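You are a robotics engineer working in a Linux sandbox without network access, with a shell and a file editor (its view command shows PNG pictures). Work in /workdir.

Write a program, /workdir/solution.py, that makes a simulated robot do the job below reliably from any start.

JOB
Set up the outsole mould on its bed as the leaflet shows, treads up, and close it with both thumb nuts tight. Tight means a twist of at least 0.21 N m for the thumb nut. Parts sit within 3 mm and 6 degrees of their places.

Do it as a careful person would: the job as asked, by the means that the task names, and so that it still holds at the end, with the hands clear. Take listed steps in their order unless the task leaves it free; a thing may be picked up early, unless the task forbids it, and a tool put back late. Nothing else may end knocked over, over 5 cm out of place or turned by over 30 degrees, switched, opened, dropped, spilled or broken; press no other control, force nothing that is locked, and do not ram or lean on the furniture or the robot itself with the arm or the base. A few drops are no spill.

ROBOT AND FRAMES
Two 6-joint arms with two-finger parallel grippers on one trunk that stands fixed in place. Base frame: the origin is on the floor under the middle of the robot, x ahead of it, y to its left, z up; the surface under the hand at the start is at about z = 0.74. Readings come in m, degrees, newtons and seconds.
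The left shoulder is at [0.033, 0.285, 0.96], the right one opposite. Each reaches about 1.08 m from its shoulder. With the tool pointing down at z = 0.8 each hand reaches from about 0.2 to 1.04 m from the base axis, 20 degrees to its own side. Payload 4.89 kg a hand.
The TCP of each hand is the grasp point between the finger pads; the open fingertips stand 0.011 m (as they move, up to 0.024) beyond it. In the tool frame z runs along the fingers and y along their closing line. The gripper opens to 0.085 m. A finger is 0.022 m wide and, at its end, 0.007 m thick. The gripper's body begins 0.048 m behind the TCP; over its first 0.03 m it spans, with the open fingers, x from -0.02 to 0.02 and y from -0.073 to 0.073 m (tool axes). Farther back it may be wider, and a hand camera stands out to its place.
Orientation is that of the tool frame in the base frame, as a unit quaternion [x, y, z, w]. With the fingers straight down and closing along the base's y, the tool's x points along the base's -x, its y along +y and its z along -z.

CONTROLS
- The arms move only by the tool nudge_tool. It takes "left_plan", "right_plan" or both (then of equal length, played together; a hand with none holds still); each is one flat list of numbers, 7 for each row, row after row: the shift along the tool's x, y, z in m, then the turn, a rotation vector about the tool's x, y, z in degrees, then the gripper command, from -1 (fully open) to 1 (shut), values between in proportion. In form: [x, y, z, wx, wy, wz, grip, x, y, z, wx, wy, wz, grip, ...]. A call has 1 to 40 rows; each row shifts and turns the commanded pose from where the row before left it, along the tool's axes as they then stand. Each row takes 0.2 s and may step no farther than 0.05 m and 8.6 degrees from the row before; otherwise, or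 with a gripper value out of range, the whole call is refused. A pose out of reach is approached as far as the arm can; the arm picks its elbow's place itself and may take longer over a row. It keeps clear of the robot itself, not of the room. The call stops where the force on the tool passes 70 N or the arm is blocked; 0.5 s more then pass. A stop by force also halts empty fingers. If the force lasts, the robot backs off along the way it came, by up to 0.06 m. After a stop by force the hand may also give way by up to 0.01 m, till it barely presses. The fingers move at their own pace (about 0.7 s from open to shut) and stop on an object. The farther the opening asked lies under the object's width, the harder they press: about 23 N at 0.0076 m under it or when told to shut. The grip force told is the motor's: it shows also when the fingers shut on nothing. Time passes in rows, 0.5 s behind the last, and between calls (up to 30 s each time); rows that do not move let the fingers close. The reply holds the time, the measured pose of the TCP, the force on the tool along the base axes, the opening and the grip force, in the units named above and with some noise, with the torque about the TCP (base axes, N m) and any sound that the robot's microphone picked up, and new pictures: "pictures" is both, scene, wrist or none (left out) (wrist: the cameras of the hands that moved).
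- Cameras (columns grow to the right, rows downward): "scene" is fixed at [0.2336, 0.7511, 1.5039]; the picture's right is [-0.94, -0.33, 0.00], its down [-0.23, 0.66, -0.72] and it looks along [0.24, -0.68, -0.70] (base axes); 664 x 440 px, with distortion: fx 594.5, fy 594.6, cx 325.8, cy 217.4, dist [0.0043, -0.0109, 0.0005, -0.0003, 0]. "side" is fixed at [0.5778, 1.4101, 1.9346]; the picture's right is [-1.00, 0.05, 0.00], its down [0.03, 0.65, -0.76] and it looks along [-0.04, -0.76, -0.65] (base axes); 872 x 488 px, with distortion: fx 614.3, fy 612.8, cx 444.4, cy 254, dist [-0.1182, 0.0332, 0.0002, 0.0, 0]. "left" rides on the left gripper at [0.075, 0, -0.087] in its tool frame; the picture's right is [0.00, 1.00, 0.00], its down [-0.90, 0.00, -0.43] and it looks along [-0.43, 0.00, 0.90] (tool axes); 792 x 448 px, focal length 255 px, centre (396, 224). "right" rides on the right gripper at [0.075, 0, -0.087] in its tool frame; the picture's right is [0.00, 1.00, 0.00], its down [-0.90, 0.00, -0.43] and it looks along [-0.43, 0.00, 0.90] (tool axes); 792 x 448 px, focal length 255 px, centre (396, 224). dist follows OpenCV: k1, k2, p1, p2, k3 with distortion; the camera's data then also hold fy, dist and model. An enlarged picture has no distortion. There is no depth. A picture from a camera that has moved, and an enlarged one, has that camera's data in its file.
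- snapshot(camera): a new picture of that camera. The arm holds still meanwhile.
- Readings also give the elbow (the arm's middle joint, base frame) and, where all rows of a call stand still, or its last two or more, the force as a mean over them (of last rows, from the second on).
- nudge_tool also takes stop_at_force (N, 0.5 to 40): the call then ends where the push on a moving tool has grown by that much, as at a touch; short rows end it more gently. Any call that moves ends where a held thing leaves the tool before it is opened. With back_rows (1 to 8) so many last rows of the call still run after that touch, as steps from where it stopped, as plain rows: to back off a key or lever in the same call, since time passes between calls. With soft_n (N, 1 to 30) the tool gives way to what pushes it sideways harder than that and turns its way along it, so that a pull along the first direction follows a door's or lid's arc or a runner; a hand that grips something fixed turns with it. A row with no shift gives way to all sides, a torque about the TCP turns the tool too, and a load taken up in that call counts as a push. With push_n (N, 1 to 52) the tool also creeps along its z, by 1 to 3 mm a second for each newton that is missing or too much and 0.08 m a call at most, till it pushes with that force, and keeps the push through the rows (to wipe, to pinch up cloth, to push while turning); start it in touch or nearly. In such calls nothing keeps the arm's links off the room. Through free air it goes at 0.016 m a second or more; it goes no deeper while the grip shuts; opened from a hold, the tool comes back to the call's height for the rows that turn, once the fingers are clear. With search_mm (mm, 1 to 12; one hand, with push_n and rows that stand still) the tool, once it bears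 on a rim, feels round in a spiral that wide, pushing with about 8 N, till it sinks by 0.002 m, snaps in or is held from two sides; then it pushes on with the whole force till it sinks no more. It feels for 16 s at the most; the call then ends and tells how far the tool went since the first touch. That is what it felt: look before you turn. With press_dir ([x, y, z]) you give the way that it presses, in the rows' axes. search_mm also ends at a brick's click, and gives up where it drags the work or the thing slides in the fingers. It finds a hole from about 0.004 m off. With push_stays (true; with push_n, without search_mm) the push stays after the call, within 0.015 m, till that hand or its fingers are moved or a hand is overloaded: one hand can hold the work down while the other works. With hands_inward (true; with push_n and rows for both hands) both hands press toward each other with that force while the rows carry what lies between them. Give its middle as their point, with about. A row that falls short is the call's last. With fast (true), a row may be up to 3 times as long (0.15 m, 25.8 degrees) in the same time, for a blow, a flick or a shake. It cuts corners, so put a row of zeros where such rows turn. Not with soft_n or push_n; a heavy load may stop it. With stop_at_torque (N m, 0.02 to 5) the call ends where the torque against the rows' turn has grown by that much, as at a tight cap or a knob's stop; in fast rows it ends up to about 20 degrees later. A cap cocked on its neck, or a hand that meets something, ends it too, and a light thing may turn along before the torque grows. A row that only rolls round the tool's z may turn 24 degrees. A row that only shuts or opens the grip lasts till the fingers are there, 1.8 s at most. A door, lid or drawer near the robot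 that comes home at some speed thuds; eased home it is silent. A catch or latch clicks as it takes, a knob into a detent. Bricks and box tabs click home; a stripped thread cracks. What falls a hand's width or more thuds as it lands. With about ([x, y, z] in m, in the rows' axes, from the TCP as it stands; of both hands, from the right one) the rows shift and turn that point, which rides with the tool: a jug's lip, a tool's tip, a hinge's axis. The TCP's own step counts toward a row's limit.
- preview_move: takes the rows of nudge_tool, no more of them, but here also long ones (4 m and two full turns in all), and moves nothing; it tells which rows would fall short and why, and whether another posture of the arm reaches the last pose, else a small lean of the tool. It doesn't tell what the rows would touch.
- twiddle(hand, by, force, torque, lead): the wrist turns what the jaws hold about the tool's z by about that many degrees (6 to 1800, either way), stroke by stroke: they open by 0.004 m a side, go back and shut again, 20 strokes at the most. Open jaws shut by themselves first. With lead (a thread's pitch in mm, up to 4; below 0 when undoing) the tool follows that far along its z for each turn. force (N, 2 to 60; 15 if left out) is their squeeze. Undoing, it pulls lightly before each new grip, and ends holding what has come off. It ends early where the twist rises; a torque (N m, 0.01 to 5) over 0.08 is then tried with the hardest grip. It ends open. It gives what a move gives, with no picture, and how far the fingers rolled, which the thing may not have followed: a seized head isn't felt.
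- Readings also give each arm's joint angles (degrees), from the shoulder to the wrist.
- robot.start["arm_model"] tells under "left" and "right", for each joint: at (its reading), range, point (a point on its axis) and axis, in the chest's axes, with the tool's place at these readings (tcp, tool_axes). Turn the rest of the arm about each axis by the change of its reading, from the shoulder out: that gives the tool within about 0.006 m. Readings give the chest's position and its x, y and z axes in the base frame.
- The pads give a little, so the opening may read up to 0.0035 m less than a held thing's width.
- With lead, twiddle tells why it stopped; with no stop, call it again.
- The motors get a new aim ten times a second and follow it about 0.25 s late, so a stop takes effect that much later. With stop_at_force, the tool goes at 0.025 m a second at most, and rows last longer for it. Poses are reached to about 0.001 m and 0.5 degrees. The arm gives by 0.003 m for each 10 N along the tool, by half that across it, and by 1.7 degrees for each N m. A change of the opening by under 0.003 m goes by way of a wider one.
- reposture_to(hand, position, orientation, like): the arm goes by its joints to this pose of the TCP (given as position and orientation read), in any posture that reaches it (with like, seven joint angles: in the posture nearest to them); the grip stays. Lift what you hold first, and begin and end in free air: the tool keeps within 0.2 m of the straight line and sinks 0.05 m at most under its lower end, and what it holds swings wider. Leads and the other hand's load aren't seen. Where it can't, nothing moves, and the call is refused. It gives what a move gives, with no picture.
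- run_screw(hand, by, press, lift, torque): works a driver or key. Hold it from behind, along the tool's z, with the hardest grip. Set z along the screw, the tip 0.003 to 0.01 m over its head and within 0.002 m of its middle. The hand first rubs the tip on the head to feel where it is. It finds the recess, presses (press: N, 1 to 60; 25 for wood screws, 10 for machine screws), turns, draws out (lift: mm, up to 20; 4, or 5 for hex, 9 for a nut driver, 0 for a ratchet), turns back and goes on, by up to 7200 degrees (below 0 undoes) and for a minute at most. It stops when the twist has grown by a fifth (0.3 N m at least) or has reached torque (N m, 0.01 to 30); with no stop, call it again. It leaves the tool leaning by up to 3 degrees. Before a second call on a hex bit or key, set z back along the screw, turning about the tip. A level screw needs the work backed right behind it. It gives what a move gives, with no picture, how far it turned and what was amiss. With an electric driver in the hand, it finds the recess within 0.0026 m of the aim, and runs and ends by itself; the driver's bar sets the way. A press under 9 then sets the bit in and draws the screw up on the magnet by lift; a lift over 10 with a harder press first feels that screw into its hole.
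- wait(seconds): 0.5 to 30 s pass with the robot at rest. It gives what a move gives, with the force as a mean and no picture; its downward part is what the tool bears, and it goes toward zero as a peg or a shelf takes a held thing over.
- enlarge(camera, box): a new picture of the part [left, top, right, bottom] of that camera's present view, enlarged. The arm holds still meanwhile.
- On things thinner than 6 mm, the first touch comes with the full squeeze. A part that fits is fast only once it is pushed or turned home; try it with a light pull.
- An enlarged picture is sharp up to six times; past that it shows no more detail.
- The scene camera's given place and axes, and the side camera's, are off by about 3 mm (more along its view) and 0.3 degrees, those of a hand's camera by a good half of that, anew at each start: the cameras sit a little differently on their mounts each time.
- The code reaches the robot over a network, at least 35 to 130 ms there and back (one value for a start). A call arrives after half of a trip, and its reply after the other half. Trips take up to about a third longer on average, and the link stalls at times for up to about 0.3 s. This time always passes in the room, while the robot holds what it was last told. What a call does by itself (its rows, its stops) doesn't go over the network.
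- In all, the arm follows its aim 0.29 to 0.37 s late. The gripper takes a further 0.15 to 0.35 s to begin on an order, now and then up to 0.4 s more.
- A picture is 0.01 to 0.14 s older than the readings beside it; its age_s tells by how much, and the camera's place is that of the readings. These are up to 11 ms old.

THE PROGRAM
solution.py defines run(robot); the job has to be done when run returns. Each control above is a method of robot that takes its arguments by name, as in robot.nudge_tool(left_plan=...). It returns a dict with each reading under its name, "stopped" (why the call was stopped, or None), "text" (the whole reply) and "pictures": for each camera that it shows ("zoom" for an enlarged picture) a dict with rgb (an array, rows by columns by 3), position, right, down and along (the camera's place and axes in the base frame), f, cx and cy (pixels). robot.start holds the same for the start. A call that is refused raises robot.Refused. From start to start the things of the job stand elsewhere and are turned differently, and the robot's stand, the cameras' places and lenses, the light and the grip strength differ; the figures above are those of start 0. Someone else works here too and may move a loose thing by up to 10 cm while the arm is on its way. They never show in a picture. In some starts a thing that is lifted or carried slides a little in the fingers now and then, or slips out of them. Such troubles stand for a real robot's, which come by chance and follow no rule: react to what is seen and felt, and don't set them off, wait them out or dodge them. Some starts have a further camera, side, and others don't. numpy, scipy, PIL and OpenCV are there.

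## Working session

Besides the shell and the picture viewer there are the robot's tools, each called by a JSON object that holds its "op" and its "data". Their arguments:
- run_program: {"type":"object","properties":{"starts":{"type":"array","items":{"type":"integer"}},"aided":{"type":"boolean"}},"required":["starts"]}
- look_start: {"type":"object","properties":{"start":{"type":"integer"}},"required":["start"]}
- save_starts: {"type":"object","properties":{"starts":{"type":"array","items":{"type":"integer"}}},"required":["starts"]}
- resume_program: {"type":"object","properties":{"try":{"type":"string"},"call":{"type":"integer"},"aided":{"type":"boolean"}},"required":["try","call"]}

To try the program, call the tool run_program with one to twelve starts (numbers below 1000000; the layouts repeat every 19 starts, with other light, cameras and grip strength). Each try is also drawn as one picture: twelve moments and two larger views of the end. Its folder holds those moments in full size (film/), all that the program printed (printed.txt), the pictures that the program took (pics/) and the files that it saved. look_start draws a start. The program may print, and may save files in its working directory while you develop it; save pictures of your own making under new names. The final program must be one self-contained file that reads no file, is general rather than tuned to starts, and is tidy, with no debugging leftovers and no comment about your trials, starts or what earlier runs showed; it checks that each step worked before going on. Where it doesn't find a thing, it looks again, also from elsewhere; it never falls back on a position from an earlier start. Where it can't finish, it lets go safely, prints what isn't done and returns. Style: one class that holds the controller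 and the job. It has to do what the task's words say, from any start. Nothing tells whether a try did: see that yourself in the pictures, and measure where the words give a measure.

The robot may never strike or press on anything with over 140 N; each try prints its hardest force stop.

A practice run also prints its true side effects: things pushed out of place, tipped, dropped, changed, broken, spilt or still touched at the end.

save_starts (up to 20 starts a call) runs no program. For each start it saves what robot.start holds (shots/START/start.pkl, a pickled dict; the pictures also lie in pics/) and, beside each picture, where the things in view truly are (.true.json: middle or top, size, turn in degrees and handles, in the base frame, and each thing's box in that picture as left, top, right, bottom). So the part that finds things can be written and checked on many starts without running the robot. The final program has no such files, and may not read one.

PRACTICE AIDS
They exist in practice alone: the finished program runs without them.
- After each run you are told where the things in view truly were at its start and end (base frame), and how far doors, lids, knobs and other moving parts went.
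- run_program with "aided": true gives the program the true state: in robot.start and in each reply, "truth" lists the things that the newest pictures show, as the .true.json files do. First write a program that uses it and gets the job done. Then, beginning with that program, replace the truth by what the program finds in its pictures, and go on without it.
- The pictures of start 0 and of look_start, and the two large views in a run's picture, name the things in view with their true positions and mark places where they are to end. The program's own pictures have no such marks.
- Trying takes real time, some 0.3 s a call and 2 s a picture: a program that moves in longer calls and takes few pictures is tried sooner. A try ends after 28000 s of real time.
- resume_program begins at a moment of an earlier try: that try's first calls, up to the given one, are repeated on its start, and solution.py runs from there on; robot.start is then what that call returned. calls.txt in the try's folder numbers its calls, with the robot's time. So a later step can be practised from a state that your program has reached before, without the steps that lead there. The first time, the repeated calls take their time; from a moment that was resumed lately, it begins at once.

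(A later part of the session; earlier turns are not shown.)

```bash
cd /workdir; cat src/c_robot.py src/d_vision.py
```

```text
# ---------------------------------------------------------------- the hand and the arm

OPEN, RELEASE = 0.085, 0.01
FINGERS_DOWN = pose(turn=(0, 180, 0))
CAMERA_MOUNT = pose((0.075, 0, -0.0873), (0, -25.5, 0)) @ spin(90)
SIDE = {"left": 1, "right": -1}
ARM_BASE = np.array([0.06, 0.42, 0.96])
WRIST_RADIUS, ROLL_RANGE = 0.06, 168
WAITING_PLACE = np.array([0.33, 0.39, 1.0])
WAITING_HAND = make_shape("waiting hand", [(box(-110, 110, -85, 85), -20, 450)])

# Views of the bed as (yaw, pitch, distance, shift aside), and spots to survey as (aside, ahead) of the bed.
CALIBRATION_VIEWS = [(0, 0, 0.31, 0), (0, -25, 0.21, 0.05), (-50, 10, 0.24, -0.12), (-100, 0, 0.19, 0.03),
                     (-20, 0, 0.2, 0.14), (55, -15, 0.3, -0.08), (110, 0, 0.22, 0.06)]
SURVEY_SPOTS = [(0.12, y) for y in (0.22, 0.07, -0.08, -0.23)] + [(0.36, y) for y in (-0.23, -0.08, 0.07, 0.22)]
THREE_SIDES = [(-0.07, 0), (0, -30), (0.07, 0)]

# Heights above the table at which a fallen part may lie.
LEVELS = (0, 0.012, 0.024, 0.036, 0.05)
RETRIES, NUT_VISITS = 6, 8


def fingertip(opening):
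    """How far the fingertips stand beyond the TCP; they swing forward as they close."""
    return np.sqrt(0.05715 ** 2 - (opening / 2 - 0.0053) ** 2) - 0.0326


@lru_cache(maxsize=None)
def hand_spheres(opening):
    """Spheres (x, y, z, radius in the tool frame) that fill the hand at that opening."""
    half, tip = opening / 2 / MM, fingertip(opening) / MM
    finger = [(x, half + 3.6, tip - z, 3.6) for x in (-7.7, -3.9, 0, 3.9, 7.7) for z in (3.4, 8, 14, 20, 27, 34)]
    finger += [(x, half + 9, tip - z, 5) for x in (-3.5, 3.5) for z in (11, 18, 26, 34)]
    finger += [(x, half + y, tip - 47, 9) for x in (-9, 0, 9) for y in (7, 22)]
    finger += [(x, (1 - t) * (half + 22) + t * 61, (1 - t) * (tip - 47) - t * 72, 12) for x in (-6, 6)
               for t in (0.33, 0.67, 1)]
    finger.append((0, 18, -70, 22))
    body = [(0, 0, z, 40) for z in (-100, -130, -165, -200)] + [(0, 0, -250, 52)]
    cameras = [(81, 0, -99, 22), (52, 0, -113, 14), (-42, 0, -92, 20), (-42, 0, -112, 20)]
    return np.vstack([finger, np.array(finger) * (1, -1, 1, 1), body, cameras]) * MM


def arm_posture(hand, tools):
    """For tool poses (n x 4 x 4): the reach that is left, the last joint's angle and the wrist's spheres."""
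    base = ARM_BASE * (1, SIDE[hand], 1)
    wrist = tools[:, :3, 3] - 0.242 * tools[:, :3, 2] - base
    span = np.maximum(np.hypot(wrist[:, 0], wrist[:, 1]), 0.135)
    heading = np.arctan2(wrist[:, 1], wrist[:, 0]) + SIDE[hand] * np.arcsin(0.134 / span)
    across = np.c_[-np.sin(heading), np.cos(heading), np.zeros(len(heading))]
    ahead = unit(np.cross(tools[:, :3, 2], across))
    knuckle = wrist - 0.1 * ahead
    stretch = np.linalg.norm(knuckle + SIDE[hand] * 0.134 * across, axis=1)
    roll = np.degrees(np.arctan2((tools[:, :3, 1] * ahead).sum(1), -(tools[:, :3, 0] * ahead).sum(1)))
    centres = np.stack([knuckle + SIDE[hand] * out * across for out in (0, 0.075, 0.147)], 1) + base
    return np.minimum(0.817 - stretch, stretch - 0.17), roll, centres


def tool_pose(position, yaw=0.0, pitch=0.0):
    """Fingers down, turned by yaw about the vertical and leaning by pitch about their closing line."""
    return pose(position, (0, 0, yaw)) @ pose(turn=(0, pitch, 0)) @ FINGERS_DOWN


def viewpoint(point, yaw, pitch, distance, aside=0.0):
    """The tool pose whose camera has the point that far off, and clear of the fingers in its picture."""
    within = CAMERA_MOUNT[:3, 3] + distance * unit(np.array([-0.18, 0, 1])) + (0, aside, 0)
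    return tool_pose(point, yaw, pitch) @ pose(-within)


def grasps(shape, matrix):
    """Ways to grip the shape where it lies: the tool's pose, the width gripped and how unwelcome the way is."""
    grips = [(grip, matrix[:3, :3] @ grip.closing, 0.4 * rank * (not shape.round))
             for rank, grip in enumerate(shape.grips)]
    if shape.round and 10 < lean_of(matrix) < 170:
        grips = [(shape.grips[0], unit(np.cross(UP, matrix[:3, 2])), 0)]
    floor = max(TABLE, apply(matrix, shape.hull)[:, 2].min())
    for (grip, closing, cost), sense, pitch in product(grips, (1, -1), (0, 15, -15, 30, -30, 45, -45)):
        if abs(closing[2]) < 0.6:
            across = unit(np.cross(UP, sense * closing))
            tool = pose(apply(matrix, grip.point))
            tool[:3, :3] = np.c_[across, sense * closing, np.cross(across, sense * closing)]
            tool = tool @ pose(turn=(0, pitch, 0)) @ pose((0, 0, grip.bite - fingertip(grip.width)))
            lowest = lowest_point(tool, hand_spheres(grip.width))
            for lift in {max(0, floor + clearance - lowest) for clearance in (0.0015, 0.003)}:
                yield raised(tool, lift), grip.width, cost + (abs(pitch) / 15) ** 1.5 + 0.5 * lift / MM


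def lowest_point(tool, spheres):
    return (apply(tool, spheres[:, :3])[:, 2] - spheres[:, 3]).min()


def equivalents(shape, matrix):
    """All poses in which the shape fills the same place."""
    poses = [matrix @ spin(angle) for angle in (range(0, 360, 15) if shape.round else [0])]
    return poses + [reversed_ends(shape, at) for at in poses if shape is PIN]


def yaw_and_lean(tool):
    upright = tool @ FINGERS_DOWN
    yaw = np.degrees(np.arctan2(upright[1, 0] - upright[0, 1], upright[0, 0] + upright[1, 1]))
    return yaw, turn_of(spin(-yaw) @ upright)


def glide(start, goal, extra_turn=0.0, step=0.04, step_degrees=8.0):
    """Tool poses on the straight line from start to goal, with a gentle start and stop."""
    (yaw0, lean0), (yaw1, lean1) = yaw_and_lean(start), yaw_and_lean(goal)
    sweep = (yaw1 - yaw0 + 180) % 360 - 180 + extra_turn
    need = max(apart(start, goal) / step, np.hypot(sweep, np.linalg.norm(lean1 - lean0)) / step_degrees)
    count = int(np.ceil(need)) + (2 if need > 0.5 else 0)
    pace = np.minimum(np.minimum(np.arange(1, count + 1), np.arange(count, 0, -1)), 3)
    return [pose(start[:3, 3] + t * (goal[:3, 3] - start[:3, 3]), (0, 0, yaw0 + t * sweep))
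            @ pose(turn=lean0 + t * (lean1 - lean0)) @ FINGERS_DOWN for t in np.cumsum(pace) / pace.sum()]


# ---------------------------------------------------------------- pictures

def project(view, points):
    local = apply(inverse(view.camera), points)
    return local[..., :2] / np.maximum(local[..., 2:], 1e-3) * view.f + view.centre


def in_frame(view, pixels, border=3):
    return ((pixels > border) & (pixels < np.array(view.rgb.shape[1::-1]) - 1 - border)).all(-1)


def sample(view, pixels, blur):
    """Colours at the pixels (rows x columns x 2) of the picture, smoothed over about blur pixels."""
    level = max(0, int(round(2 * np.log2(max(blur, 0.1) / 0.8))))
    if level not in view.blurred:
        view.blurred[level] = cv2.GaussianBlur(view.rgb.astype(np.float32), (0, 0), 0.8 * 2 ** (level / 2))
    return cv2.remap(view.blurred[level], pixels.astype(np.float32), None, cv2.INTER_LINEAR,
                     borderMode=cv2.BORDER_REPLICATE)


def behind_hand(view, points):
    """Which points the camera's own hand hides."""
    spheres = hand_spheres(view.opening)
    spheres = spheres[spheres[:, 2] > -0.08]
    centres = apply(view.tool, spheres[:, :3]) - view.camera[:3, 3]
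    rays = points - view.camera[:3, 3]
    depth = unit(rays) @ centres.T
    hits = (centres ** 2).sum(1) - depth ** 2 < (spheres[:, 3] + 0.8 * MM) ** 2
    return (hits & (depth < np.linalg.norm(rays, axis=1)[:, None] + 3 * MM)).any(1)


def behind_things(view, points):
    """Which points the things that are known to stand in the view hide."""
    rays = points[:, None] + np.array([[1.5], [4], [8], [16], [30]]) * MM * unit(view.camera[:3, 3] - points)[:, None]
    hidden = np.zeros(len(points), bool)
    for shape, matrix in view.things:
        hidden |= (distance_to(shape, matrix, rays) == 0).any(1)
    return hidden


def visible_edges(shape, matrix, eye):
    """Points of the edges that show from eye, the directions across and along them, and their shades."""
    local_eye = apply(inverse(matrix), eye)
    to_eye = local_eye - shape.points
    face, wall = to_eye[:, 2] * shape.face, (to_eye * shape.normals).sum(1)
    flared = wall + shape.flare * face
    shows = np.where(shape.soft, wall * flared < 0, (face > 0) | (flared > 0))
    points, normals, shade = shape.points[shows], shape.normals[shows], shape.shade[shows]
    tangents = np.cross(UP, normals)
    for radius, foot, top in shape.barrels[:1]:
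        off_axis = np.hypot(*local_eye[:2])
        if off_axis < 0.15 * abs(local_eye[2]):
            continue
        heights = np.arange(foot + MM, top, 2 * MM)
        for side in (-1, 1):
            angle = np.arctan2(local_eye[1], local_eye[0]) + side * np.arccos(radius / off_axis)
            outward = np.tile((np.cos(angle), np.sin(angle), 0), (len(heights), 1))
            points = np.vstack([points, radius * outward + heights[:, None] * UP])
            normals, tangents = np.vstack([normals, outward]), np.vstack([tangents, 0 * outward + UP])
            shade = np.r_[shade, 0 * heights]
    across = unit(np.cross(points - local_eye, tangents))
    across *= np.where((across * normals).sum(1) < 0, -1, 1)[:, None]
    return apply(matrix, points), across @ matrix[:3, :3].T, tangents @ matrix[:3, :3].T, shade


def find_edges(view, shape, matrix, reach):
    """Looks up to reach to either side of each visible edge point for the edge in the picture.

    Gives the points, the directions looked along, the offsets found (nan for none) and the shades.
    """
    eye = view.camera[:3, 3]
    points, across, tangents, shade = visible_edges(shape, matrix, eye)
    keep = in_frame(view, project(view, points), 5) & ~behind_hand(view, points) & ~behind_things(view, points)
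    points, across, tangents, shade = points[keep], across[keep], tangents[keep], shade[keep]
    if not len(points):
        return points, across, shade, shade
    pixel = np.mean((points - eye) @ view.camera[:3, 2]) / view.f
    reach = max(reach, 1.5 * pixel)
    step = max(reach / 10, pixel / 2)
    offsets = np.arange(-int(reach / step) - 2, int(reach / step) + 3) * step
    line = points[:, None] + offsets[:, None] * across[:, None]
    shift = max(0.4 * MM, pixel) * tangents[:, None]
    before, middle, after = (sample(view, project(view, line + k * shift), step / pixel) for k in (-1, 0, 1))
    profile = (before + middle + after) / 3
    slope = profile[:, 2:] - profile[:, :-2]
    strength = np.where(shade[:, None] == 0, np.linalg.norm(slope, axis=2) / np.sqrt(3), shade[:, None] * slope.mean(2))
    peaks = (strength[:, 1:-1] >= strength[:, :-2]) & (strength[:, 1:-1] > strength[:, 2:])
    nearness = np.exp(-0.5 * (offsets[2:-2] / reach) ** 2)
    best = np.argmax(peaks * np.maximum(strength[:, 1:-1], 0) * nearness, axis=1)
    row = np.arange(len(best))
    low, peak, high = (strength[row, best + k] for k in range(3))
    offset = offsets[best + 2] + step * np.clip((high - low) / (2 * (2 * peak - low - high) + 1e-6), -0.5, 0.5)
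    lengthwise = np.linalg.norm((after - before)[row, best + 2], axis=1) / np.sqrt(3) / np.linalg.norm(shift[0])
    found = peaks[row, best] & (peak > 2.5) & (lengthwise < 0.6 * peak / step)
    return points, across, np.where(found, offset, np.nan), shade


def lever(points, across, frame):
    """How much a step of the frame, in its own axes, moves each point along its direction."""
    local, direction = apply(inverse(frame), points), across @ frame[:3, :3]
    return np.c_[direction, np.cross(local, direction)]


def robust_step(matrix, offsets, scale, spread, so_far):
    """Solves matrix @ step = offsets despite outliers; so_far + step is held to within about spread."""
    step = np.zeros(matrix.shape[1])
    for widen in (4, 2, 1, 1):
        weights = 1 / (1 + ((offsets - matrix @ step) / (widen * scale)) ** 2) / (0.6 * MM) ** 2
        step = np.linalg.solve((matrix.T * weights) @ matrix + np.diag(spread ** -2.0),
                               (matrix.T * weights) @ offsets - so_far / spread ** 2)
    return step


def spread_of(shifts, turns):
    return np.r_[np.array(shifts) * MM, np.radians(turns)]


# How far a part may be from where it is thought to be: on a level support, anywhere, and in the fingers.
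RESTING, FREE = spread_of((20, 20, 0.01), (0.01, 0.01, 30)), spread_of((4, 4, 3), (5, 5, 10))
GRIPPED, SUNK = spread_of((0.5, 0.5, 0.3), (0.3, 0.5, 0.5)), spread_of((0.1, 0.7, 1.5), (0.1, 0.2, 0.2))
SWUNG = spread_of((2, 0.5, 2), (0.5, 4, 0.5))
SEATED = spread_of((2, 2, 2), (2, 2, 2))
WIDE = (6, 4, 3, 2, 1.2, 0.8)


def fit(views, shape, matrix, spread=RESTING, axes=np.eye(4), reaches=(3, 2, 1.2, 0.8)):
    """Moves the pose, by about spread along and about the given axes, until its edges meet the pictures'."""
    frame = axes.copy()
    frame[:3, 3] = middle(shape, matrix)
    within, moved = inverse(frame) @ matrix, np.zeros(6)
    for reach in np.array(reaches) * MM:
        points, across, offsets, _ = map(np.concatenate, zip(*(find_edges(view, shape, frame @ within, reach)
                                                               for view in views)))
        found = np.isfinite(offsets)
        step = robust_step(lever(points[found], across[found], frame), offsets[found], reach / 4, spread, moved)
        frame, moved = frame @ screw(step), moved + step
    return frame @ within @ spin(-turn_of(inverse(matrix) @ frame @ within)[2] * shape.round)


def calibrate(views, bed):
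    """The pose of the bed, and the place of each camera on its hand, that fit all these views of the bed."""
    mounts, moved = dict.fromkeys(SIDE, CAMERA_MOUNT), np.zeros(18)
    spread = np.r_[spread_of((20, 20, 5), (0.01, 0.01, 10)), np.tile(spread_of((2, 2, 4), (0.3, 0.3, 0.3)), 2)]
    for reach in np.array((6, 4, 3, 2, 1.2, 0.8, 0.8)) * MM:
        rows, offsets = [], []
        for view in views:
            view.camera = view.tool @ mounts[view.hand]
            points, across, offset, _ = find_edges(view, BED, bed, reach)
            levers = [lever(points, across, bed)]
            levers += [-lever(points, across, view.camera) * (hand == view.hand) for hand in SIDE]
            rows.append(np.hstack(levers)[np.isfinite(offset)])
            offsets.append(offset[np.isfinite(offset)])
        step = robust_step(np.vstack(rows), np.concatenate(offsets), reach / 4, spread, moved)
        bed, moved = bed @ screw(step[:6]), moved + step
        mounts = {hand: mounts[hand] @ screw(own) for hand, own in zip(SIDE, step[6:].reshape(2, 6))}
    return bed, mounts


def edges_met(views, shape, matrix):
    """For each edge point in the views: whether the picture has an edge there, its direction and its shade."""
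    _, across, offsets, shade = map(np.concatenate, zip(*(find_edges(view, shape, matrix, 1.5 * MM) for view in views)))
    enough = len(offsets) >= 0.2 * len(shape.points)
    return enough & (np.abs(np.nan_to_num(offsets, nan=1.0)) < 0.6 * MM), across, shade


def agreement(views, shape, matrix):
    """From 0 to 1, how much of the shape at that pose the pictures show."""
    met, _, shade = edges_met(views, shape, matrix)
    groups = [group for group in (shade == 0, shade != 0) if group.sum() > 0.1 * len(met)]
    return float(np.mean([met[group].mean() for group in groups] or 0))


def agreement_all_round(views, shape, matrix):
    """Like agreement, but edges of every direction count alike, so that no straight edge passes for a part."""
    met, across, _ = edges_met(views, shape, matrix)
    x, y = matrix[:2, 2 if shape.round else 0]
    sector = np.round((np.arctan2(across[:, 1], across[:, 0]) - np.arctan2(y, x)) / (np.pi / 4)) % 8
    return float(np.mean([met[sector == k].sum() / ((sector == k).sum() + 1) for k in range(8)]))


def number_shows(views, button):
    """Above 0 if the views show the dark size number on the button's top end, below 0 if that end is blank."""
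    face = apply(button, [(x * MM, y * MM, BUTTON.height) for radius in (1, 2, 3, 4, 5) for x, y in circle(radius)])
    evidence = 0.0
    for view in views:
        facing = unit(view.camera[:3, 3] - face.mean(0)) @ button[:3, 2]
        dark, light = np.percentile(sample(view, project(view, face)[None], 1)[0, :, 0], (10, 80))
        evidence += facing * (facing > 0.15) * (1 if dark < 0.62 * light else -1)
    return evidence


def right_way_round(views, shape, matrix):
    """Tells the ends of a plain cylinder apart: a button's top has the number, a pin's is the higher one."""
    other = reversed_ends(shape, matrix)
    if shape is BUTTON:
        return max(matrix, other, key=lambda at: number_shows(views, at))
    return other if shape is PIN and lean_of(matrix) > 90 else matrix


def in_fingers(view, shape, held):
    """How well a held part shows, and its pose: as it was gripped, or else sunk or swung between the pads."""
    views, tool, pads = [view], view.tool, view.tool @ pose((0, 0, 0.012))
    gripped = fit(views, shape, held, GRIPPED, tool)
    doubts = [(gripped, 0.05 * abs((middle(shape, gripped) - middle(shape, held)) @ tool[:3, 0]) / MM)]
    for sink in (0.003, 0.006, 0.009):
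        doubts.append((fit(views, shape, raised(held, -sink), SUNK, spin(yaw_and_lean(tool)[0])), 0.06))
    for sink, swing in product((0, 0.004), (0, -6, 6, -14, 14)):
        guess = raised(pads @ pose(turn=(0, swing, 0)) @ inverse(pads) @ held, -sink)
        doubts.append((fit(views, shape, guess, SWUNG, tool), 0.28 if shape.round else 0.13))
    return max(((agreement(views, shape, at) - doubt, at) for at, doubt in doubts), key=lambda rival: rival[0])


def showing(views, shape, matrix):
    """The views that have a good part of the shape in their frame."""
    return [view for view in views if in_frame(view, project(view, apply(matrix, shape.hull))).mean() > 0.3]


def has_colour(views, shape, matrix):
    """Whether the shape's colour shows at that pose, judged against each picture's usual level."""
    ratios = []
    for view in views:
        pixels = project(view, apply(matrix, shape.patches))
        usual = np.percentile(view.rgb[::8, ::8], 70, axis=(0, 1))
        ratios += list((sample(view, pixels[None], 1)[0][in_frame(view, pixels)] + 5) / (usual + 5))
    if not ratios:
        return False
    red, green, blue = np.log(np.median(ratios, axis=0))
    tint, (low, high) = np.array([(red + green + blue) / 3, red - green, red - blue]), COLOURS[shape.colour]
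    return bool((tint > low).all() and (tint < high).all())


def gradient_field(views, height, corner, cells, cell):
    """Directions of the edges on a level plane as complex numbers: with their sense, and doubled without."""
    x, y = np.meshgrid(*(corner[k] + np.arange(cells[k]) * cell for k in (0, 1)))
    grid = np.dstack([x, y, np.full(x.shape, height)])
    signed, unsigned, total = np.zeros(x.shape, np.complex64), np.zeros(x.shape, np.complex64), 1e-6
    for view in views:
        pixels = project(view, grid)
        drop = view.camera[2, 3] - height
        colours = sample(view, pixels, 0.5 * cell * view.f / drop)
        slope = cv2.Sobel(colours, cv2.CV_32F, 1, 0, scale=0.25) + 1j * cv2.Sobel(colours, cv2.CV_32F, 0, 1, scale=0.25)
        grey, doubled = slope.mean(2), (slope ** 2).mean(2)
        weight = in_frame(view, pixels) * (drop / np.linalg.norm(grid - view.camera[:3, 3], axis=2)) ** 3
        signed += weight * grey / (np.abs(grey) + 6)
        unsigned += weight * doubled / (np.abs(doubled) + 36)
        total = total + weight
    return signed / total, unsigned / total


def candidates(views, shape, rest, area, count):
    """The likeliest poses of the shape, lying as in rest but anywhere in the area (x0, y0, x1, y1)."""
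    cell = (1 if shape.size < 0.06 else 2) * MM
    points, across, _, shade = visible_edges(shape, rest, rest[:3, 3] + 100 * UP)
    height = np.percentile(points[:, 2], 70)
    level = np.abs(points[:, 2] - height) < 4 * MM
    spots, normals = ((v[level, 0] + 1j * v[level, 1]) for v in (points - rest[:3, 3], across))
    shade = shade[level]
    half = int(np.abs(spots).max() / cell) + 2
    corner = np.array(area[:2]) - half * cell
    cells = [cv2.getOptimalDFTSize(int(extent / cell) + 2 * half) for extent in np.subtract(area[2:], area[:2])]
    spectra = [fft2(field) for field in gradient_field(views, height, corner, cells, cell)]
    groups = [(spectrum, members, power) for spectrum, members, power in zip(spectra, (shade != 0, shade == 0), (1, 2))
              if members.any()]
    sweep = 360 if not shape.round else 1 if abs(rest[2, 2]) > 0.99 else 180
    best, best_yaw = np.zeros(cells[::-1]), np.zeros(cells[::-1])
    for yaw in np.arange(0, sweep, min(10, np.degrees(2.2 / half))):
        turned = np.exp(1j * np.radians(yaw))
        column, row = (np.round(part(spots * turned / cell)).astype(int) for part in (np.real, np.imag))
        product = 0
        for spectrum, members, power in groups:
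            template = np.zeros(cells[::-1], np.complex64)
            values = (normals * turned) ** power * np.where(shade == 0, 1, shade)
            np.add.at(template, (row[members], column[members]), values[members] / members.sum())
            product = product + spectrum * np.conj(fft2(template)) / len(groups)
        score = ifft2(product).real
        best_yaw, best = np.where(score > best, yaw, best_yaw), np.maximum(score, best)
    best[:half], best[-half:], best[:, :half], best[:, -half:] = 0, 0, 0, 0
    rows, columns = np.nonzero((best > 0.1) & (best == cv2.dilate(best, np.ones((7, 7), np.uint8))))
    order = np.argsort(-best[rows, columns])[:count]
    flat = pose((*-rest[:2, 3], 0)) @ rest
    return [pose((*(corner + cell * np.array([c, r])), 0), (0, 0, best_yaw[r, c])) @ flat
            for r, c in zip(rows[order], columns[order])]
```

```bash
cd /workdir; sed -n 1,330p src/e_setter.py
```

```text
# ---------------------------------------------------------------- the controller and the job

class MouldSetter:
    """One hand works at a time while the other waits at the side. A step that goes wrong raises RuntimeError."""

    def __init__(self, robot):
        self.robot, self.reading = robot, robot.start
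        self.hand, self.opening = "right", OPEN
        self.aim = self.tool
        self.lenses = robot.start["pictures"]
        self.mounts = dict.fromkeys(SIDE, CAMERA_MOUNT)
        self.bed = pose((0.57, 0, TABLE), (0, 0, -90))
        self.parts = []
        self.grasp = None
        self.last_handled = None
        self.tight = False

    # ------------------------------------------------------------ moving

    @property
    def tool(self):
        matrix = pose(self.reading[f"{self.hand}_position"])
        matrix[:3, :3] = Rotation.from_quat(self.reading[f"{self.hand}_orientation"]).as_matrix()
        return matrix

    @property
    def width(self):
        return self.reading[f"{self.hand}_width"]

    def play(self, path, **options):
        """Runs the tool through the poses; tells whether it got to the end without a stop."""
        steps = [inverse(a) @ b for a, b in zip([self.aim] + path, path)]
        rows = [[*step[:3, 3], *turn_of(step), 1 - 2 * self.opening / OPEN] for step in steps]
        for first in range(0, len(rows), 40):
            plan = {f"{self.hand}_plan": np.ravel(rows[first:first + 40]).tolist()}
            self.reading = self.robot.nudge_tool(**plan, **options)
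            if self.reading["stopped"]:
                break
        error = inverse(path[-1]) @ self.tool
        on_course = not self.reading["stopped"] and np.linalg.norm(error[:3, 3]) < 0.003
        self.aim = path[-1] @ pose(0.4 * error[:3, 3], 0.4 * turn_of(error)) if on_course else self.tool
        if self.grasp is not None:
            part, part.pose = self.grasp.part, self.tool @ self.grasp.hold
            if self.width < self.grasp.width - 0.007 or "left the tool" in (self.reading["stopped"] or ""):
                self.grasp = None
                raise RuntimeError(f"the {part.shape.name} slipped out of the fingers")
        return not self.reading["stopped"]

    def obstacles(self, hand, without=None):
        without = without if self.grasp is None else self.grasp.part
        parts = [(part.shape, part.pose) for part in self.parts if part is not without]
        fixtures = [(shape, self.bed @ matrix) for shape, matrix in FIXTURES]
        return parts + fixtures + [(BED, self.bed), (WAITING_HAND, pose(WAITING_PLACE * (1, -SIDE[hand], 1)))]

    def room(self, hand, tools, spheres, obstacles):
        """For each tool pose: the gap from the spheres to the nearest thing, how much reach or distance from
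        the walls is left, and the last joint's angle."""
        centres = np.einsum("nij,sj->nsi", tools[:, :3, :3], spheres[:, :3]) + tools[:, None, :3, 3]
        reach, roll, wrist = arm_posture(hand, tools)
        centres, radii = np.concatenate([centres, wrist], 1), np.r_[spheres[:, 3], np.full(3, WRIST_RADIUS)]
        local = apply(inverse(self.bed), centres)
        walls = (np.minimum(SIDE_WALL - local[..., 0], BACK_WALL - local[..., 1]) - radii).min(1)
        gaps = np.full(centres.shape[:2], 0.03)
        for shape, matrix in obstacles:
            low, high = (bound(apply(matrix, shape.hull), axis=0) for bound in (np.min, np.max))
            margin = radii[:, None] + 0.03
            near = ((centres > low - margin) & (centres < high + margin)).all(2)
            if near.any():
                distance = distance_to(shape, matrix, centres[near]) - np.broadcast_to(radii, near.shape)[near]
                gaps[near] = np.minimum(gaps[near], distance)
        return gaps.min(1), np.minimum(reach, walls), roll

    def moving_spheres(self):
        """The spheres of the working hand and of what it holds."""
        if self.grasp is None:
            return hand_spheres(self.opening)
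        hull = apply(self.grasp.hold, self.grasp.part.shape.hull)
        return np.vstack([hand_spheres(self.grasp.width), np.c_[hull, np.full(len(hull), MM)]])

    def inward(self, tool):
        """The tool pose drawn in from the walls and the leaflet."""
        local = inverse(self.bed) @ tool
        local[:2, 3] = np.minimum(local[:2, 3], (0.3, -0.02))
        return self.bed @ local

    def route(self, goal):
        """A free way to the goal that keeps the last joint in its range, or None."""
        start, spheres, obstacles = self.aim, self.moving_spheres(), self.obstacles(self.hand)
        gaps, spare, _ = self.room(self.hand, np.array([start, goal]), spheres, obstacles)
        least_gap, least_spare = min(0.012, gaps.min() - MM), min(0.0, spare.min() - MM)
        top = max(start[2, 3], goal[2, 3])
        leave, arrive = raised(start, top - start[2, 3]), raised(goal, top - goal[2, 3])
        halfway = tool_pose(self.inward(pose((leave[:3, 3] + arrive[:3, 3]) / 2))[:3, 3], yaw_and_lean(start)[0])
        ways = [(start, goal), (start, leave, arrive, goal), (start, leave, halfway, arrive, goal),
                (start, leave, self.inward(leave), self.inward(arrive), arrive, goal),
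                (start, raised(leave, 0.06), raised(halfway, 0.08), raised(arrive, 0.06), goal)]
        for way, extra_turn in product(ways, (0, 360, -360)):
            legs = enumerate(zip(way, way[1:]), 1)
            path = [at for leg, ends in legs for at in glide(*ends, extra_turn * (leg == (len(way) + 1) // 2))]
            gaps, spare, roll = self.room(self.hand, np.array([start] + path + [goal]), spheres, obstacles)
            if gaps.min() >= least_gap and spare.min() >= least_spare and np.abs(np.diff(roll)).max() < 90 \
                    and np.abs(roll[1:]).max() < max(ROLL_RANGE + 5, abs(roll[0])):
                return path
        return None

    def travel(self, goal):
        """Goes to the goal through free air and comes to rest there."""
        path = self.route(goal)
        if path is None:
            raise RuntimeError("there is no free way for the hand")
        if not self.play(path + [goal] * 2):
            raise RuntimeError(f"the move was {self.reading['stopped']}")

    def feel(self, goal, force, step=0.005):
        """Moves slowly toward the goal; tells whether it got there without a touch."""
        return self.play(glide(self.aim, goal, step=step, step_degrees=2) + [goal] * 2, stop_at_force=force)

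    def set_opening(self, opening):
        self.opening = opening
        self.play([self.aim] * 2)

    def hover(self, tool, spheres):
        """The tool pose at the height where the spheres pass over all that lies on the table."""
        lying = [part for part in self.parts if self.grasp is None or part is not self.grasp.part]
        top = max([TABLE + STUD_TOP * MM] + [apply(part.pose, part.shape.hull)[:, 2].max() for part in lying])
        return raised(tool, top + 0.018 - lowest_point(tool, spheres))

    def rise(self):
        """Lifts the hand, and what it holds, straight up into free air."""
        goal = self.hover(self.aim, self.moving_spheres())
        if goal[2, 3] > self.aim[2, 3] + MM and not self.play(glide(self.aim, goal, step=0.012) + [goal] * 2):
            raise RuntimeError(f"the lift was {self.reading['stopped']}")

    def use(self, hand):
        """Makes this the working hand; the other one goes to wait at its side."""
        if hand != self.hand:
            self.withdraw()
            self.hand = hand
            self.aim = self.tool

    def withdraw(self):
        self.opening = OPEN
        self.travel(tool_pose(WAITING_PLACE * (1, SIDE[self.hand], 1)))

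    # ------------------------------------------------------------ looking

    def view(self, points=None, margin=0.008):
        """A picture from the working hand, enlarged so that it just shows the points."""
        lens = self.lenses[self.hand]
        size = np.array(lens["rgb"].shape[1::-1])
        low, high = np.zeros(2), size
        if points is not None:
            wide = Record(camera=self.tool @ self.mounts[self.hand], f=lens["f"], centre=(lens["cx"], lens["cy"]))
            pixels = project(wide, points)
            border = margin * wide.f / np.linalg.norm(points - wide.camera[:3, 3], axis=1).min()
            low, high = np.clip(pixels.min(0) - border, 0, size), np.clip(pixels.max(0) + border, 0, size)
        extent = np.floor(size * max(1 / 6, *((high - low) / size)))
        corner = np.clip(np.round((low + high - extent) / 2), 0, size - extent)
        frame = [int(value) for value in (*corner, *(corner + extent))]
        picture = self.robot.enlarge(camera=self.hand, box=frame)["pictures"]["zoom"]
        tool = self.tool
        axes = np.c_[picture["right"], picture["down"], picture["along"]]
        tool[:3, :3] = Rotation.from_matrix(axes @ CAMERA_MOUNT[:3, :3].T).as_matrix()
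        return Record(rgb=picture["rgb"], f=picture["f"], centre=np.array([picture["cx"], picture["cy"]]) - 0.5,
                      hand=self.hand, tool=tool, camera=tool @ self.mounts[self.hand], opening=self.width,
                      blurred={}, things=[])

    def view_from(self, tools, points):
        """A list with a picture of the points from the first of the tool poses that is free; empty if none is."""
        self.opening = OPEN
        gaps, spare, roll = self.room(self.hand, np.array(tools), hand_spheres(OPEN), self.obstacles(self.hand))
        for tool, free in zip(tools, (gaps > 0.012) & (spare > 0.01) & (np.abs(roll) < ROLL_RANGE)):
            if free and self.route(tool) is not None:
                self.travel(tool)
                return [self.view(points)]
        return []

    def look_round(self, points, sides=((-0.06, 0), (0.06, 0))):
        """Close pictures of the points from several sides, each given as a shift aside and a pitch."""
        centre, views = (points.min(0) + points.max(0)) / 2, []
        for aside, pitch in sides:
            ways = product((0.2, 0.28), (pitch, pitch - 20), (yaw_and_lean(self.aim)[0], 0, 45, -45))
            views += self.view_from([viewpoint(centre, yaw, lean, far, aside) for far, lean, yaw in ways], points)
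        return views

    def among_things(self, views, shape, matrix, part=None):
        """The views that show the shape at that pose, told which other things may hide some of it."""
        centre = middle(shape, matrix)[None]
        things = [thing for thing in self.obstacles(self.hand, part) if distance_to(*thing, centre) < shape.size + 0.03]
        return [Record(**{**vars(view), "things": things}) for view in showing(views, shape, matrix)]

    def find_bed(self):
        self.use("left")
        for x, y in ((0.62, 0.03), (0.75, 0.03), (0.5, 0.03), (0.62, -0.12), (0.62, 0.2)):
            self.travel(tool_pose((x, y, 1.08)))
            views = [self.view()]
            guesses = [fit(views, BED, guess, spread_of((20, 20, 5), (0.01, 0.01, 30)), reaches=WIDE[:-1])
                       for guess in candidates(views, BED, pose((0, 0, TABLE)), (0.35, -0.35, 1.0, 0.35), 3)]
            scores = [agreement(views, BED, guess) for guess in guesses]
            if scores and max(scores) > 0.35:
                self.bed = guesses[np.argmax(scores)]
                return
        raise RuntimeError("the bed was not found")

    def calibrate(self):
        """Measures the bed and both hand cameras together, from views that differ in turn, lean and distance."""
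        views, centre = [], apply(self.bed, (0, 0, BED_TOP * MM))
        for hand in SIDE:
            self.use(hand)
            for yaw, pitch, distance, aside in CALIBRATION_VIEWS:
                tool = viewpoint(centre, SIDE[hand] * yaw, pitch, distance, aside)
                views += self.view_from([tool], apply(self.bed, BED.points))
        self.bed, self.mounts = calibrate(views, self.bed)
        if agreement(views, BED, self.bed) < 0.5:
            raise RuntimeError("the bed could not be measured")

    def survey(self):
        """Looks over the whole table and finds the loose parts that are not where they were."""
        views, first = [], not self.parts
        self.parts = [part for part in self.parts if part.seat is not None or part is not self.last_handled]
        for hand in (self.hand, *(set(SIDE) - {self.hand})):
            self.use(hand)
            for x, y in SURVEY_SPOTS:
                spot = apply(self.bed, (-SIDE[hand] * x, y, 0))
                tools = [viewpoint(spot, 0, -lean, 0.33 + lean / 600) for lean in (0, 15, 30)]
                views += self.view_from(tools, spot + np.array([(-0.12, 0, 0), (0.12, 0, 0)]))
        self.parts = [part for part in self.parts if part.seat is not None or self.is_still_there(part, views)]
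        table = np.tile(self.bed[:2, 3], 2) + (-0.37, -0.58, 0.37, 0.53)
        if first:
            self.identify(views, table)
        for shape in self.missing():
            self.hunt(shape, views, table)

    def is_still_there(self, part, views):
        """Whether the views show the part about where it was. Its pose is measured anew."""
        views = self.among_things(views, part.shape, part.pose, part)
        part.pose = fit(views, part.shape, part.pose) if views else part.pose
        return bool(views) and agreement(views, part.shape, part.pose) > 0.45

    def missing(self):
        """The shapes of the parts whose places are not known, each as often as it is missing."""
        shapes = [seat.shape for seat in SEATS]
        for part in self.parts:
            shapes.pop([shape is part.shape for shape in shapes].index(True))
        return shapes

    def is_vacant(self, shape, matrix):
        core = apply(matrix, [(0, 0, shape.height / 2)] if shape.round else shape.patches * (1, 1, 0.5))
        return all(distance_to(other, at, core).mean() > MM for other, at in self.obstacles(self.hand))

    def identify(self, views, area):
        """Finds those missing parts that stand upright on the table."""
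        pool = []
        for shape in {shape.name: shape for shape in self.missing()}.values():
            for guess in candidates(views, shape, rests(shape)[0], area, 80 if shape.round else 10):
                near = showing(views, shape, guess)
                if near and self.is_vacant(shape, guess):
                    found = fit(near, shape, guess)
                    if has_colour(near, shape, found):
                        pool.append((agreement(near, shape, found), Record(shape=shape, pose=found, seat=None)))
        for score, part in sorted(pool, key=lambda entry: -entry[0]):
            wanted = any(shape is part.shape for shape in self.missing())
            if score > 0.5 and wanted and self.is_vacant(part.shape, part.pose):
                self.parts.append(part)

    def hunt(self, shape, views, table):
        """Finds a part that has been moved or has fallen: anywhere on the table, on other things near where it
        was last handled, or partly in its seat. The likeliest spots are looked at closely."""
        guesses = [guess for rest in rests(shape) for guess in candidates(views, shape, rest, table, 40)
                   if self.is_vacant(shape, guess)]
        guesses += [raised(self.target(seat), height) for seat in SEATS for height in np.arange(0, seat.entry, 0.004)
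                    if seat.shape is shape and not self.is_filled(seat)]
        last = self.last_handled
        if last is not None and last.shape is shape:
            spot = np.array([*last.pose[:2, 3], TABLE + 0.02])
            views = views + self.look_over(spot + np.array([(-0.1, -0.1, 0), (0.1, 0.1, 0)]))
            guesses += [last.pose] + self.lying_near(views, shape, spot, 0.15, 8)
        pool = sorted((self.measure(views, shape, guess) for guess in guesses), key=lambda find: -find.score)
        finds = []
        while pool and pool[0].score > 0.2 and len(finds) < 6 and all(find.score < 0.65 for find in finds):
            spot = middle(shape, pool[0].pose)
            near = [np.linalg.norm(middle(shape, find.pose) - spot) < 0.015 for find in pool]
            close = self.look_over(spot + (shape.size + 0.005) * np.array([(-1, -1, 0), (1, 1, 0)]))
            guesses = [find.pose for find in islice(compress(pool, near), 8)]
            finds.append(self.best_find(close, shape, guesses + self.lying_near(close, shape, spot, 0.025, 2)))
            pool = list(compress(pool, np.logical_not(near)))
        self.parts += sorted((find for find in finds if find.score > 0.55), key=lambda find: -find.score)[:1]

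    def look_over(self, points):
        self.use("left" if points[:, 1].mean() > 0 else "right")
        return self.look_round(points, THREE_SIDES)

    def lying_near(self, views, shape, spot, distance, count):
        """Likely poses of the shape near the spot, resting in any way on the table or on other things."""
        area, things = np.tile(spot[:2], 2) + distance * np.array([-1, -1, 1, 1]), self.obstacles(self.hand)
        return [settled(shape, guess, things) for rest, level in product(rests(shape), LEVELS)
                for guess in candidates(views, shape, raised(rest, level), area, count)]

    def best_find(self, views, shape, guesses):
        """The best fit from any of the guesses, tried again in other attitudes for as long as that improves it."""
        best = max((self.measure(views, shape, guess) for guess in guesses), key=lambda find: find.score)
        for _ in range(4 * (best.score > 0.25)):
            before, rivals = best.score, [self.measure(views, shape, guess) for guess in attitudes(shape, best.pose)]
            best = max([best] + rivals, key=lambda find: find.score)
            if best.score < before + 0.02:
                break
        return best

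    def measure(self, views, shape, guess):
        """The part that the views show near the guess, with a score for how well they show it and its colour."""
        near = self.among_things(views, shape, guess)
        if len(near) < 2:
            return Record(shape=shape, pose=guess, seat=None, score=0.0)
        found = right_way_round(near, shape, fit(near, shape, guess, FREE, reaches=WIDE[2 * shape.round:]))
        buried = 30 < lean_of(found) < 150 and any(distance_to(*thing, middle(shape, found)[None]) < 0.004
                                                   for thing in near[0].things)
        score = 0.0 if buried else agreement_all_round(near, shape, found) * has_colour(near, shape, found)
        return Record(shape=shape, pose=found, seat=None, score=score)

    # ------------------------------------------------------------ planning

    def rate(self, hand, tools, openings, part):
        """How unwelcome each tool pose is for work on the part, with the fingers between those openings.
        Once the part is in the hand, a pose that is just too tight still counts as possible."""
        tools = np.array(tools)
        spheres = np.vstack([hand_spheres(opening) for opening in openings])
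        gaps, spare, roll = self.room(hand, tools, spheres, self.obstacles(hand, part))
        spare = np.minimum(spare, self.room(hand, raised(tools, 0.1), spheres[:1], [])[1])
        cost = np.maximum(0, 1 - gaps / 0.01) * 3 + np.maximum(0, 1 - spare / 0.06) + np.abs(roll) / 400
        gaps = np.minimum(gaps, [lowest_point(tool, spheres) - TABLE for tool in tools])
```

```bash
cd /workdir; sed -n 331,640p src/e_setter.py
```

```text
        leeway = 0.0 if self.grasp is None else 0.003
        possible = (gaps + leeway > 0.8 * MM) & (spare + leeway > 0.004) & (np.abs(roll) < ROLL_RANGE + leeway / MM)
        return np.where(possible, cost, np.inf)

    def picks(self, part):
        """The different possible grasps of the part, the best first."""
        options, ways = [], list(grasps(part.shape, part.pose))
        for hand, width, slack in product(SIDE, {way[1] for way in ways}, (0.016, 0.008)):
            tools, _, costs = zip(*(way for way in ways if way[1] == width))
            opening = min(OPEN, width + slack)
            costs = costs + self.rate(hand, tools, (width, opening), part)
            options += [Record(part=part, hand=hand, width=width, opening=opening, hold=inverse(tool) @ part.pose,
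                               cost=cost + 0.3 * (hand != self.hand) + 0.008 / slack)
                        for tool, cost in zip(tools, costs) if cost < np.inf]
        distinct = {}
        for option in sorted(options, key=lambda option: option.cost):
            distinct.setdefault((option.hand, *option.hold[:3, 2].round(1), *option.hold[:3, 3].round(3)), option)
        return list(distinct.values())

    def placing(self, grasp, target, most_lean=62):
        """The best of the part's poses at the target for that grasp, and how unwelcome it is."""
        poses = np.array(equivalents(grasp.part.shape, target))
        tools = poses @ inverse(grasp.hold)
        leans = np.array([180 - lean_of(tool) for tool in tools])
        costs, apt = np.full(len(poses), np.inf), leans < most_lean
        if apt.any():
            openings = (grasp.width, grasp.width + RELEASE)
            costs[apt] = self.rate(grasp.hand, tools[apt], openings, grasp.part) + leans[apt] / 15
        return poses[np.argmin(costs)], costs.min()

    def target(self, seat):
        """Where the seat is, going by the part that it is in, if any."""
        base = next((part.pose @ inverse(part.shape.home) for part in self.parts if part.shape is seat.on), self.bed)
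        return base @ seat.pose

    def seating(self, grasp, seat):
        """The part's pose where the fingers' way into the seat ends, and how unwelcome the grasp is there."""
        return self.placing(grasp, raised(self.target(seat), seat.drop + seat.thread), 3 if seat.thread else 62)

    def direct_plan(self, parts, seat):
        """The best grasp that both picks one of the parts up and sets it in the seat, or None."""
        best = None
        for grasp in sorted((grasp for part in parts for grasp in self.picks(part)), key=lambda grasp: grasp.cost):
            if best is not None and grasp.cost >= best.cost - 1:
                break
            grasp.cost += self.seating(grasp, seat)[1]
            if grasp.cost < (np.inf if best is None else best.cost):
                best = grasp
        return best

    def free_spots(self, part, rest):
        """Poses for the part, lying as in rest on clear table, the nearest to it first."""
        grid = np.array(list(product(np.arange(-0.4, 0.41, 0.04), np.arange(-0.28, 0.13, 0.04), [0.0])))
        spots = sorted(apply(self.bed, grid), key=lambda spot: np.linalg.norm(spot - part.pose[:3, 3]))
        obstacles = self.obstacles(self.hand, part)
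        for spot, yaw in product(spots, [0] if part.shape.round and lean_of(rest) < 1 else range(0, 360, 30)):
            matrix = pose((*spot[:2], 0), (0, 0, yaw)) @ rest
            points = apply(matrix, np.vstack([part.shape.hull[::2], np.zeros(3)]))
            if all(distance_to(shape, at, points).min() > 0.04 for shape, at in obstacles):
                yield matrix

    def relay_plan(self, part, seat):
        """A grasp, and a free spot to take the part to, from where it can be set in the seat.

        A round part that is upside down is first laid on its side.
        """
        here, options = part.pose, self.picks(part)
        overturned = int(part.shape.round and lean_of(here) > 120)
        for spot in islice(self.free_spots(part, rests(part.shape)[overturned]), 400 * bool(options)):
            grasp = next((grasp for grasp in options if self.placing(grasp, spot)[1] < 6), None)
            if grasp is not None:
                part.pose = spot
                onward = self.direct_plan([part], seat)
                part.pose = here
                if overturned or onward is not None and onward.cost < 6:
                    return grasp, spot
        raise RuntimeError(f"there is no way to grip the {part.shape.name}")

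    # ------------------------------------------------------------ handling

    def look_at(self, part):
        return self.view(apply(part.pose, part.shape.hull), margin=0.012)

    def reach(self, grasp):
        """Takes a last look at the part and brings the open fingers down round it."""
        part = self.last_handled = grasp.part
        self.use(grasp.hand)
        self.opening = grasp.opening
        self.travel(self.hover(part.pose @ inverse(grasp.hold), hand_spheres(grasp.opening)))
        if not self.is_still_there(part, [self.look_at(part)]):
            raise RuntimeError(f"the {part.shape.name} is no longer where it was")
        tool = part.pose @ inverse(grasp.hold)
        if not self.feel(tool, 4) and apart(self.tool, tool) > 0.0025:
            raise RuntimeError(f"the fingers met something on their way to the {part.shape.name}")

    def pick(self, grasp):
        part = grasp.part
        self.reach(grasp)
        self.set_opening(0)
        if abs(self.width - grasp.width + 0.001) > 0.004:
            self.set_opening(grasp.opening)
            raise RuntimeError(f"the {part.shape.name} is not between the fingers")
        self.grasp, grasp.origin, grasp.hold = grasp, part.pose, inverse(self.tool) @ part.pose
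        self.rise()
        self.check_hold()

    def check_hold(self):
        """Measures how the held part sits in the fingers; gives how far any point of it has moved."""
        grasp, shape = self.grasp, self.grasp.part.shape
        view = self.look_at(grasp.part)
        score, seen = in_fingers(view, shape, view.tool @ grasp.hold)
        if score < 0.35:
            raise RuntimeError(f"the {shape.name} does not show in the fingers as it should")
        before, grasp.hold = grasp.hold, inverse(view.tool) @ seen
        return np.linalg.norm(apply(grasp.hold, shape.hull) - apply(before, shape.hull), axis=1).max()

    def put(self, plan, entry, force):
        """Carries the held part to where the plan has it go, and lowers it until it bears with that force."""
        grasp = self.grasp
        for _ in range(3):
            goal, cost = plan()
            if cost == np.inf:
                raise RuntimeError(f"the {grasp.part.shape.name} cannot be set down as it is held")
            self.travel(self.hover(goal @ inverse(grasp.hold), self.moving_spheres()))
            self.feel(raised(goal @ inverse(grasp.hold), entry + 0.012), 4)
            if self.check_hold() < 0.003:
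                break
            self.rise()
        tool = goal @ inverse(grasp.hold)
        self.feel(raised(tool, entry + 0.003), 4)
        self.feel(raised(tool, -0.006 if force else 0), force or 4, step=0.002)
        if entry and self.tool[2, 3] > tool[2, 3] + 0.0025:
            self.play([self.aim] * 2, push_n=10, search_mm=4, press_dir=(-tool[2, :3]).tolist())
        if self.tool[2, 3] > tool[2, 3] + np.clip(entry / 2, 0.0035, 0.005):
            raise RuntimeError(f"the {grasp.part.shape.name} does not go down into its place")
        return goal

    def release(self):
        self.grasp = None
        self.set_opening(min(OPEN, self.width + RELEASE))
        self.rise()

    def let_go(self):
        """Puts a held part back where it came from, or else straight down, and lifts the open hand clear."""
        if self.grasp is not None:
            with suppress(RuntimeError):
                self.rise()
                self.travel(self.hover(self.grasp.origin @ inverse(self.grasp.hold), self.moving_spheres()))
        if self.grasp is not None:
            with suppress(RuntimeError):
                self.feel(raised(self.aim, TABLE - lowest_point(self.aim, hand_spheres(self.width))), 3)
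        self.release()

    def twist(self, degrees, **options):
        """Turns the nut between the fingers on along its thread, and lets go of it.
        Gives how far the fingers rolled, and the twist at which the nut stopped them, if it did."""
        self.grasp = None
        self.reading = self.robot.twiddle(hand=self.hand, by=degrees, lead=THREAD_PITCH, **options)
        self.aim, self.opening = self.tool, self.width
        rolled, why = self.reading["fingers rolled"], self.reading["stopped"] or ""
        told = re.search(r"([0-9.]+) N m", why)
        self.release()
        return rolled, TWIST if "torque asked for" in why else float(told[1]) if told else 0.0

    # ------------------------------------------------------------ the job

    def is_filled(self, seat):
        return any(part.seat is seat for part in self.parts)

    def place_for(self, seat, matrix):
        """Where the seat is; on a thread, as high up its lower half as the given pose."""
        target = self.target(seat)
        return raised(target, np.clip(matrix[2, 3] - target[2, 3], 0, seat.thread / 2))

    def is_at(self, seat, matrix):
        shape, place = seat.shape, self.place_for(seat, matrix)
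        turn = lean_of(matrix) if shape.round else np.linalg.norm(turn_of(inverse(place) @ matrix))
        return turn < 4.5 and np.linalg.norm(middle(shape, matrix) - middle(shape, place)) < 0.0025

    def sits(self, part, seat, views):
        """Whether the views show the part in the seat. If so, its pose is measured anew."""
        shape, target = part.shape, self.target(seat)
        views = self.among_things(views, shape, target, part)
        if not views:
            return False
        fits = [fit(views, shape, raised(target, height), SEATED) for height in np.arange(0, seat.thread + MM, 0.002)]
        seen = max(fits, key=lambda at: agreement(views, shape, at))
        if agreement(views, shape, seen) < 0.4 or not self.is_at(seat, seen):
            return False
        part.pose = fit(views, shape, self.place_for(seat, seen))
        return True

    def confirm(self, part, seat):
        """Looks whether the part sits in the seat, and notes that."""
        part.seat, self.last_handled = None, part
        hull = apply(self.target(seat), part.shape.hull)
        if not self.sits(part, seat, self.look_round(np.vstack([hull, hull + seat.thread * UP]))):
            raise RuntimeError(f"the {part.shape.name} does not sit in its place")
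        part.seat = seat

    def fill(self, seat):
        """Sets a part in the seat; one that has fallen on the bed goes first."""
        loose = [part for part in self.parts if part.shape is seat.shape and part.seat is None]
        if not loose:
            raise RuntimeError(f"the {seat.shape.name} was not found")
        there = [part for part in loose if self.is_at(seat, part.pose)]
        fallen = [part for part in loose if (np.abs(inverse(self.bed) @ part.pose)[:2, 3] < (0.15, 0.08)).all()
                  and not any(self.is_at(other, part.pose) for other in SEATS if other.shape is seat.shape)]
        self.confirm(there[0] if there else self.fetch(fallen or loose, seat), seat)

    def fetch(self, loose, seat):
        """Takes one of the loose parts to the seat, by way of a free spot if it has to be gripped anew."""
        for _ in range(3):
            grasp = self.direct_plan(loose, seat)
            if grasp is not None:
                self.pick(grasp)
                self.put(lambda: self.seating(grasp, seat), seat.entry - seat.drop - seat.thread, 0 if seat.drop else 8)
                if seat.thread:
                    self.twist(1080)
                else:
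                    self.release()
                return grasp.part
            grasp, spot = self.relay_plan(loose[0], seat)
            self.pick(grasp)
            goal = self.put(lambda: self.placing(grasp, spot), 0, 3)
            self.release()
            grasp.part.pose = goal
        raise RuntimeError(f"the {seat.shape.name} could not be gripped in a useful way")

    def review(self, shapes):
        """Looks whether the seated parts of these shapes are still in their seats."""
        views = self.look_round(apply(self.bed, [(-0.135, -0.06, 0.02), (0.135, 0.06, 0.07)]), THREE_SIDES)
        for part in self.parts:
            if part.shape in shapes and not self.sits(part, part.seat, views):
                self.confirm(part, part.seat)

    def tighten(self):
        """Runs the nuts down by turns, so that the lid stays level, until one after the other holds its twist."""
        nuts, holding = [part for part in self.parts if part.shape is NUT], 0
        for nut in nuts * NUT_VISITS:
            gap = (nut.pose - self.target(nut.seat))[2, 3] / MM
            upright = [grasp for grasp in self.picks(nut) if lean_of(nut.pose @ inverse(grasp.hold)) > 177]
            if not upright:
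                raise RuntimeError("there is no way to turn the thumb nut")
            self.reach(upright[0])
            rolled, twist = self.twist(max(180, 360 * (gap - 0.5) / THREAD_PITCH), torque=TWIST)
            self.confirm(nut, nut.seat)
            holding = holding + 1 if twist > 1.25 * TIGHT and rolled < 60 and gap < 1.5 else 0
            if holding == len(nuts):
                return
        raise RuntimeError("the thumb nuts do not get tight")

    def assemble(self):
        """Does the steps of the leaflet that are still to do."""
        for step, seat in enumerate(SEATS):
            if not self.is_filled(seat):
                if seat.shape is LID:
                    self.review([earlier.shape for earlier in SEATS[:step]])
                self.fill(seat)
        self.tighten()
        self.tight = True
        self.review([BUSH])

    def work(self):
        """Does the job; after a step that went wrong it lets go, looks at everything again and goes on."""
        self.find_bed()
        self.calibrate()
        setbacks = Counter()
        while True:
            try:
                self.let_go()
                self.survey()
                return self.assemble()
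            except (RuntimeError, self.robot.Refused) as trouble:
                progress = sum(map(self.is_filled, SEATS))
                setbacks[progress] += 1
                if setbacks[progress] > RETRIES:
                    raise
                print(f"Looking again: {trouble}.")

    def run(self):
        try:
            self.work()
        except Exception as trouble:
            print(f"Stopping: {trouble}.")
        for step in (self.let_go, self.withdraw):
            with suppress(RuntimeError, self.robot.Refused):
                step()
        undone = [f"the {seat.shape.name} is not in its place" for seat in SEATS if not self.is_filled(seat)]
        undone += [] if self.tight else ["the thumb nuts are not tight"]
        print("Not done: " + "; ".join(undone) + "." if undone else "The mould is set up and closed.")


def run(robot):
    MouldSetter(robot).run()
```

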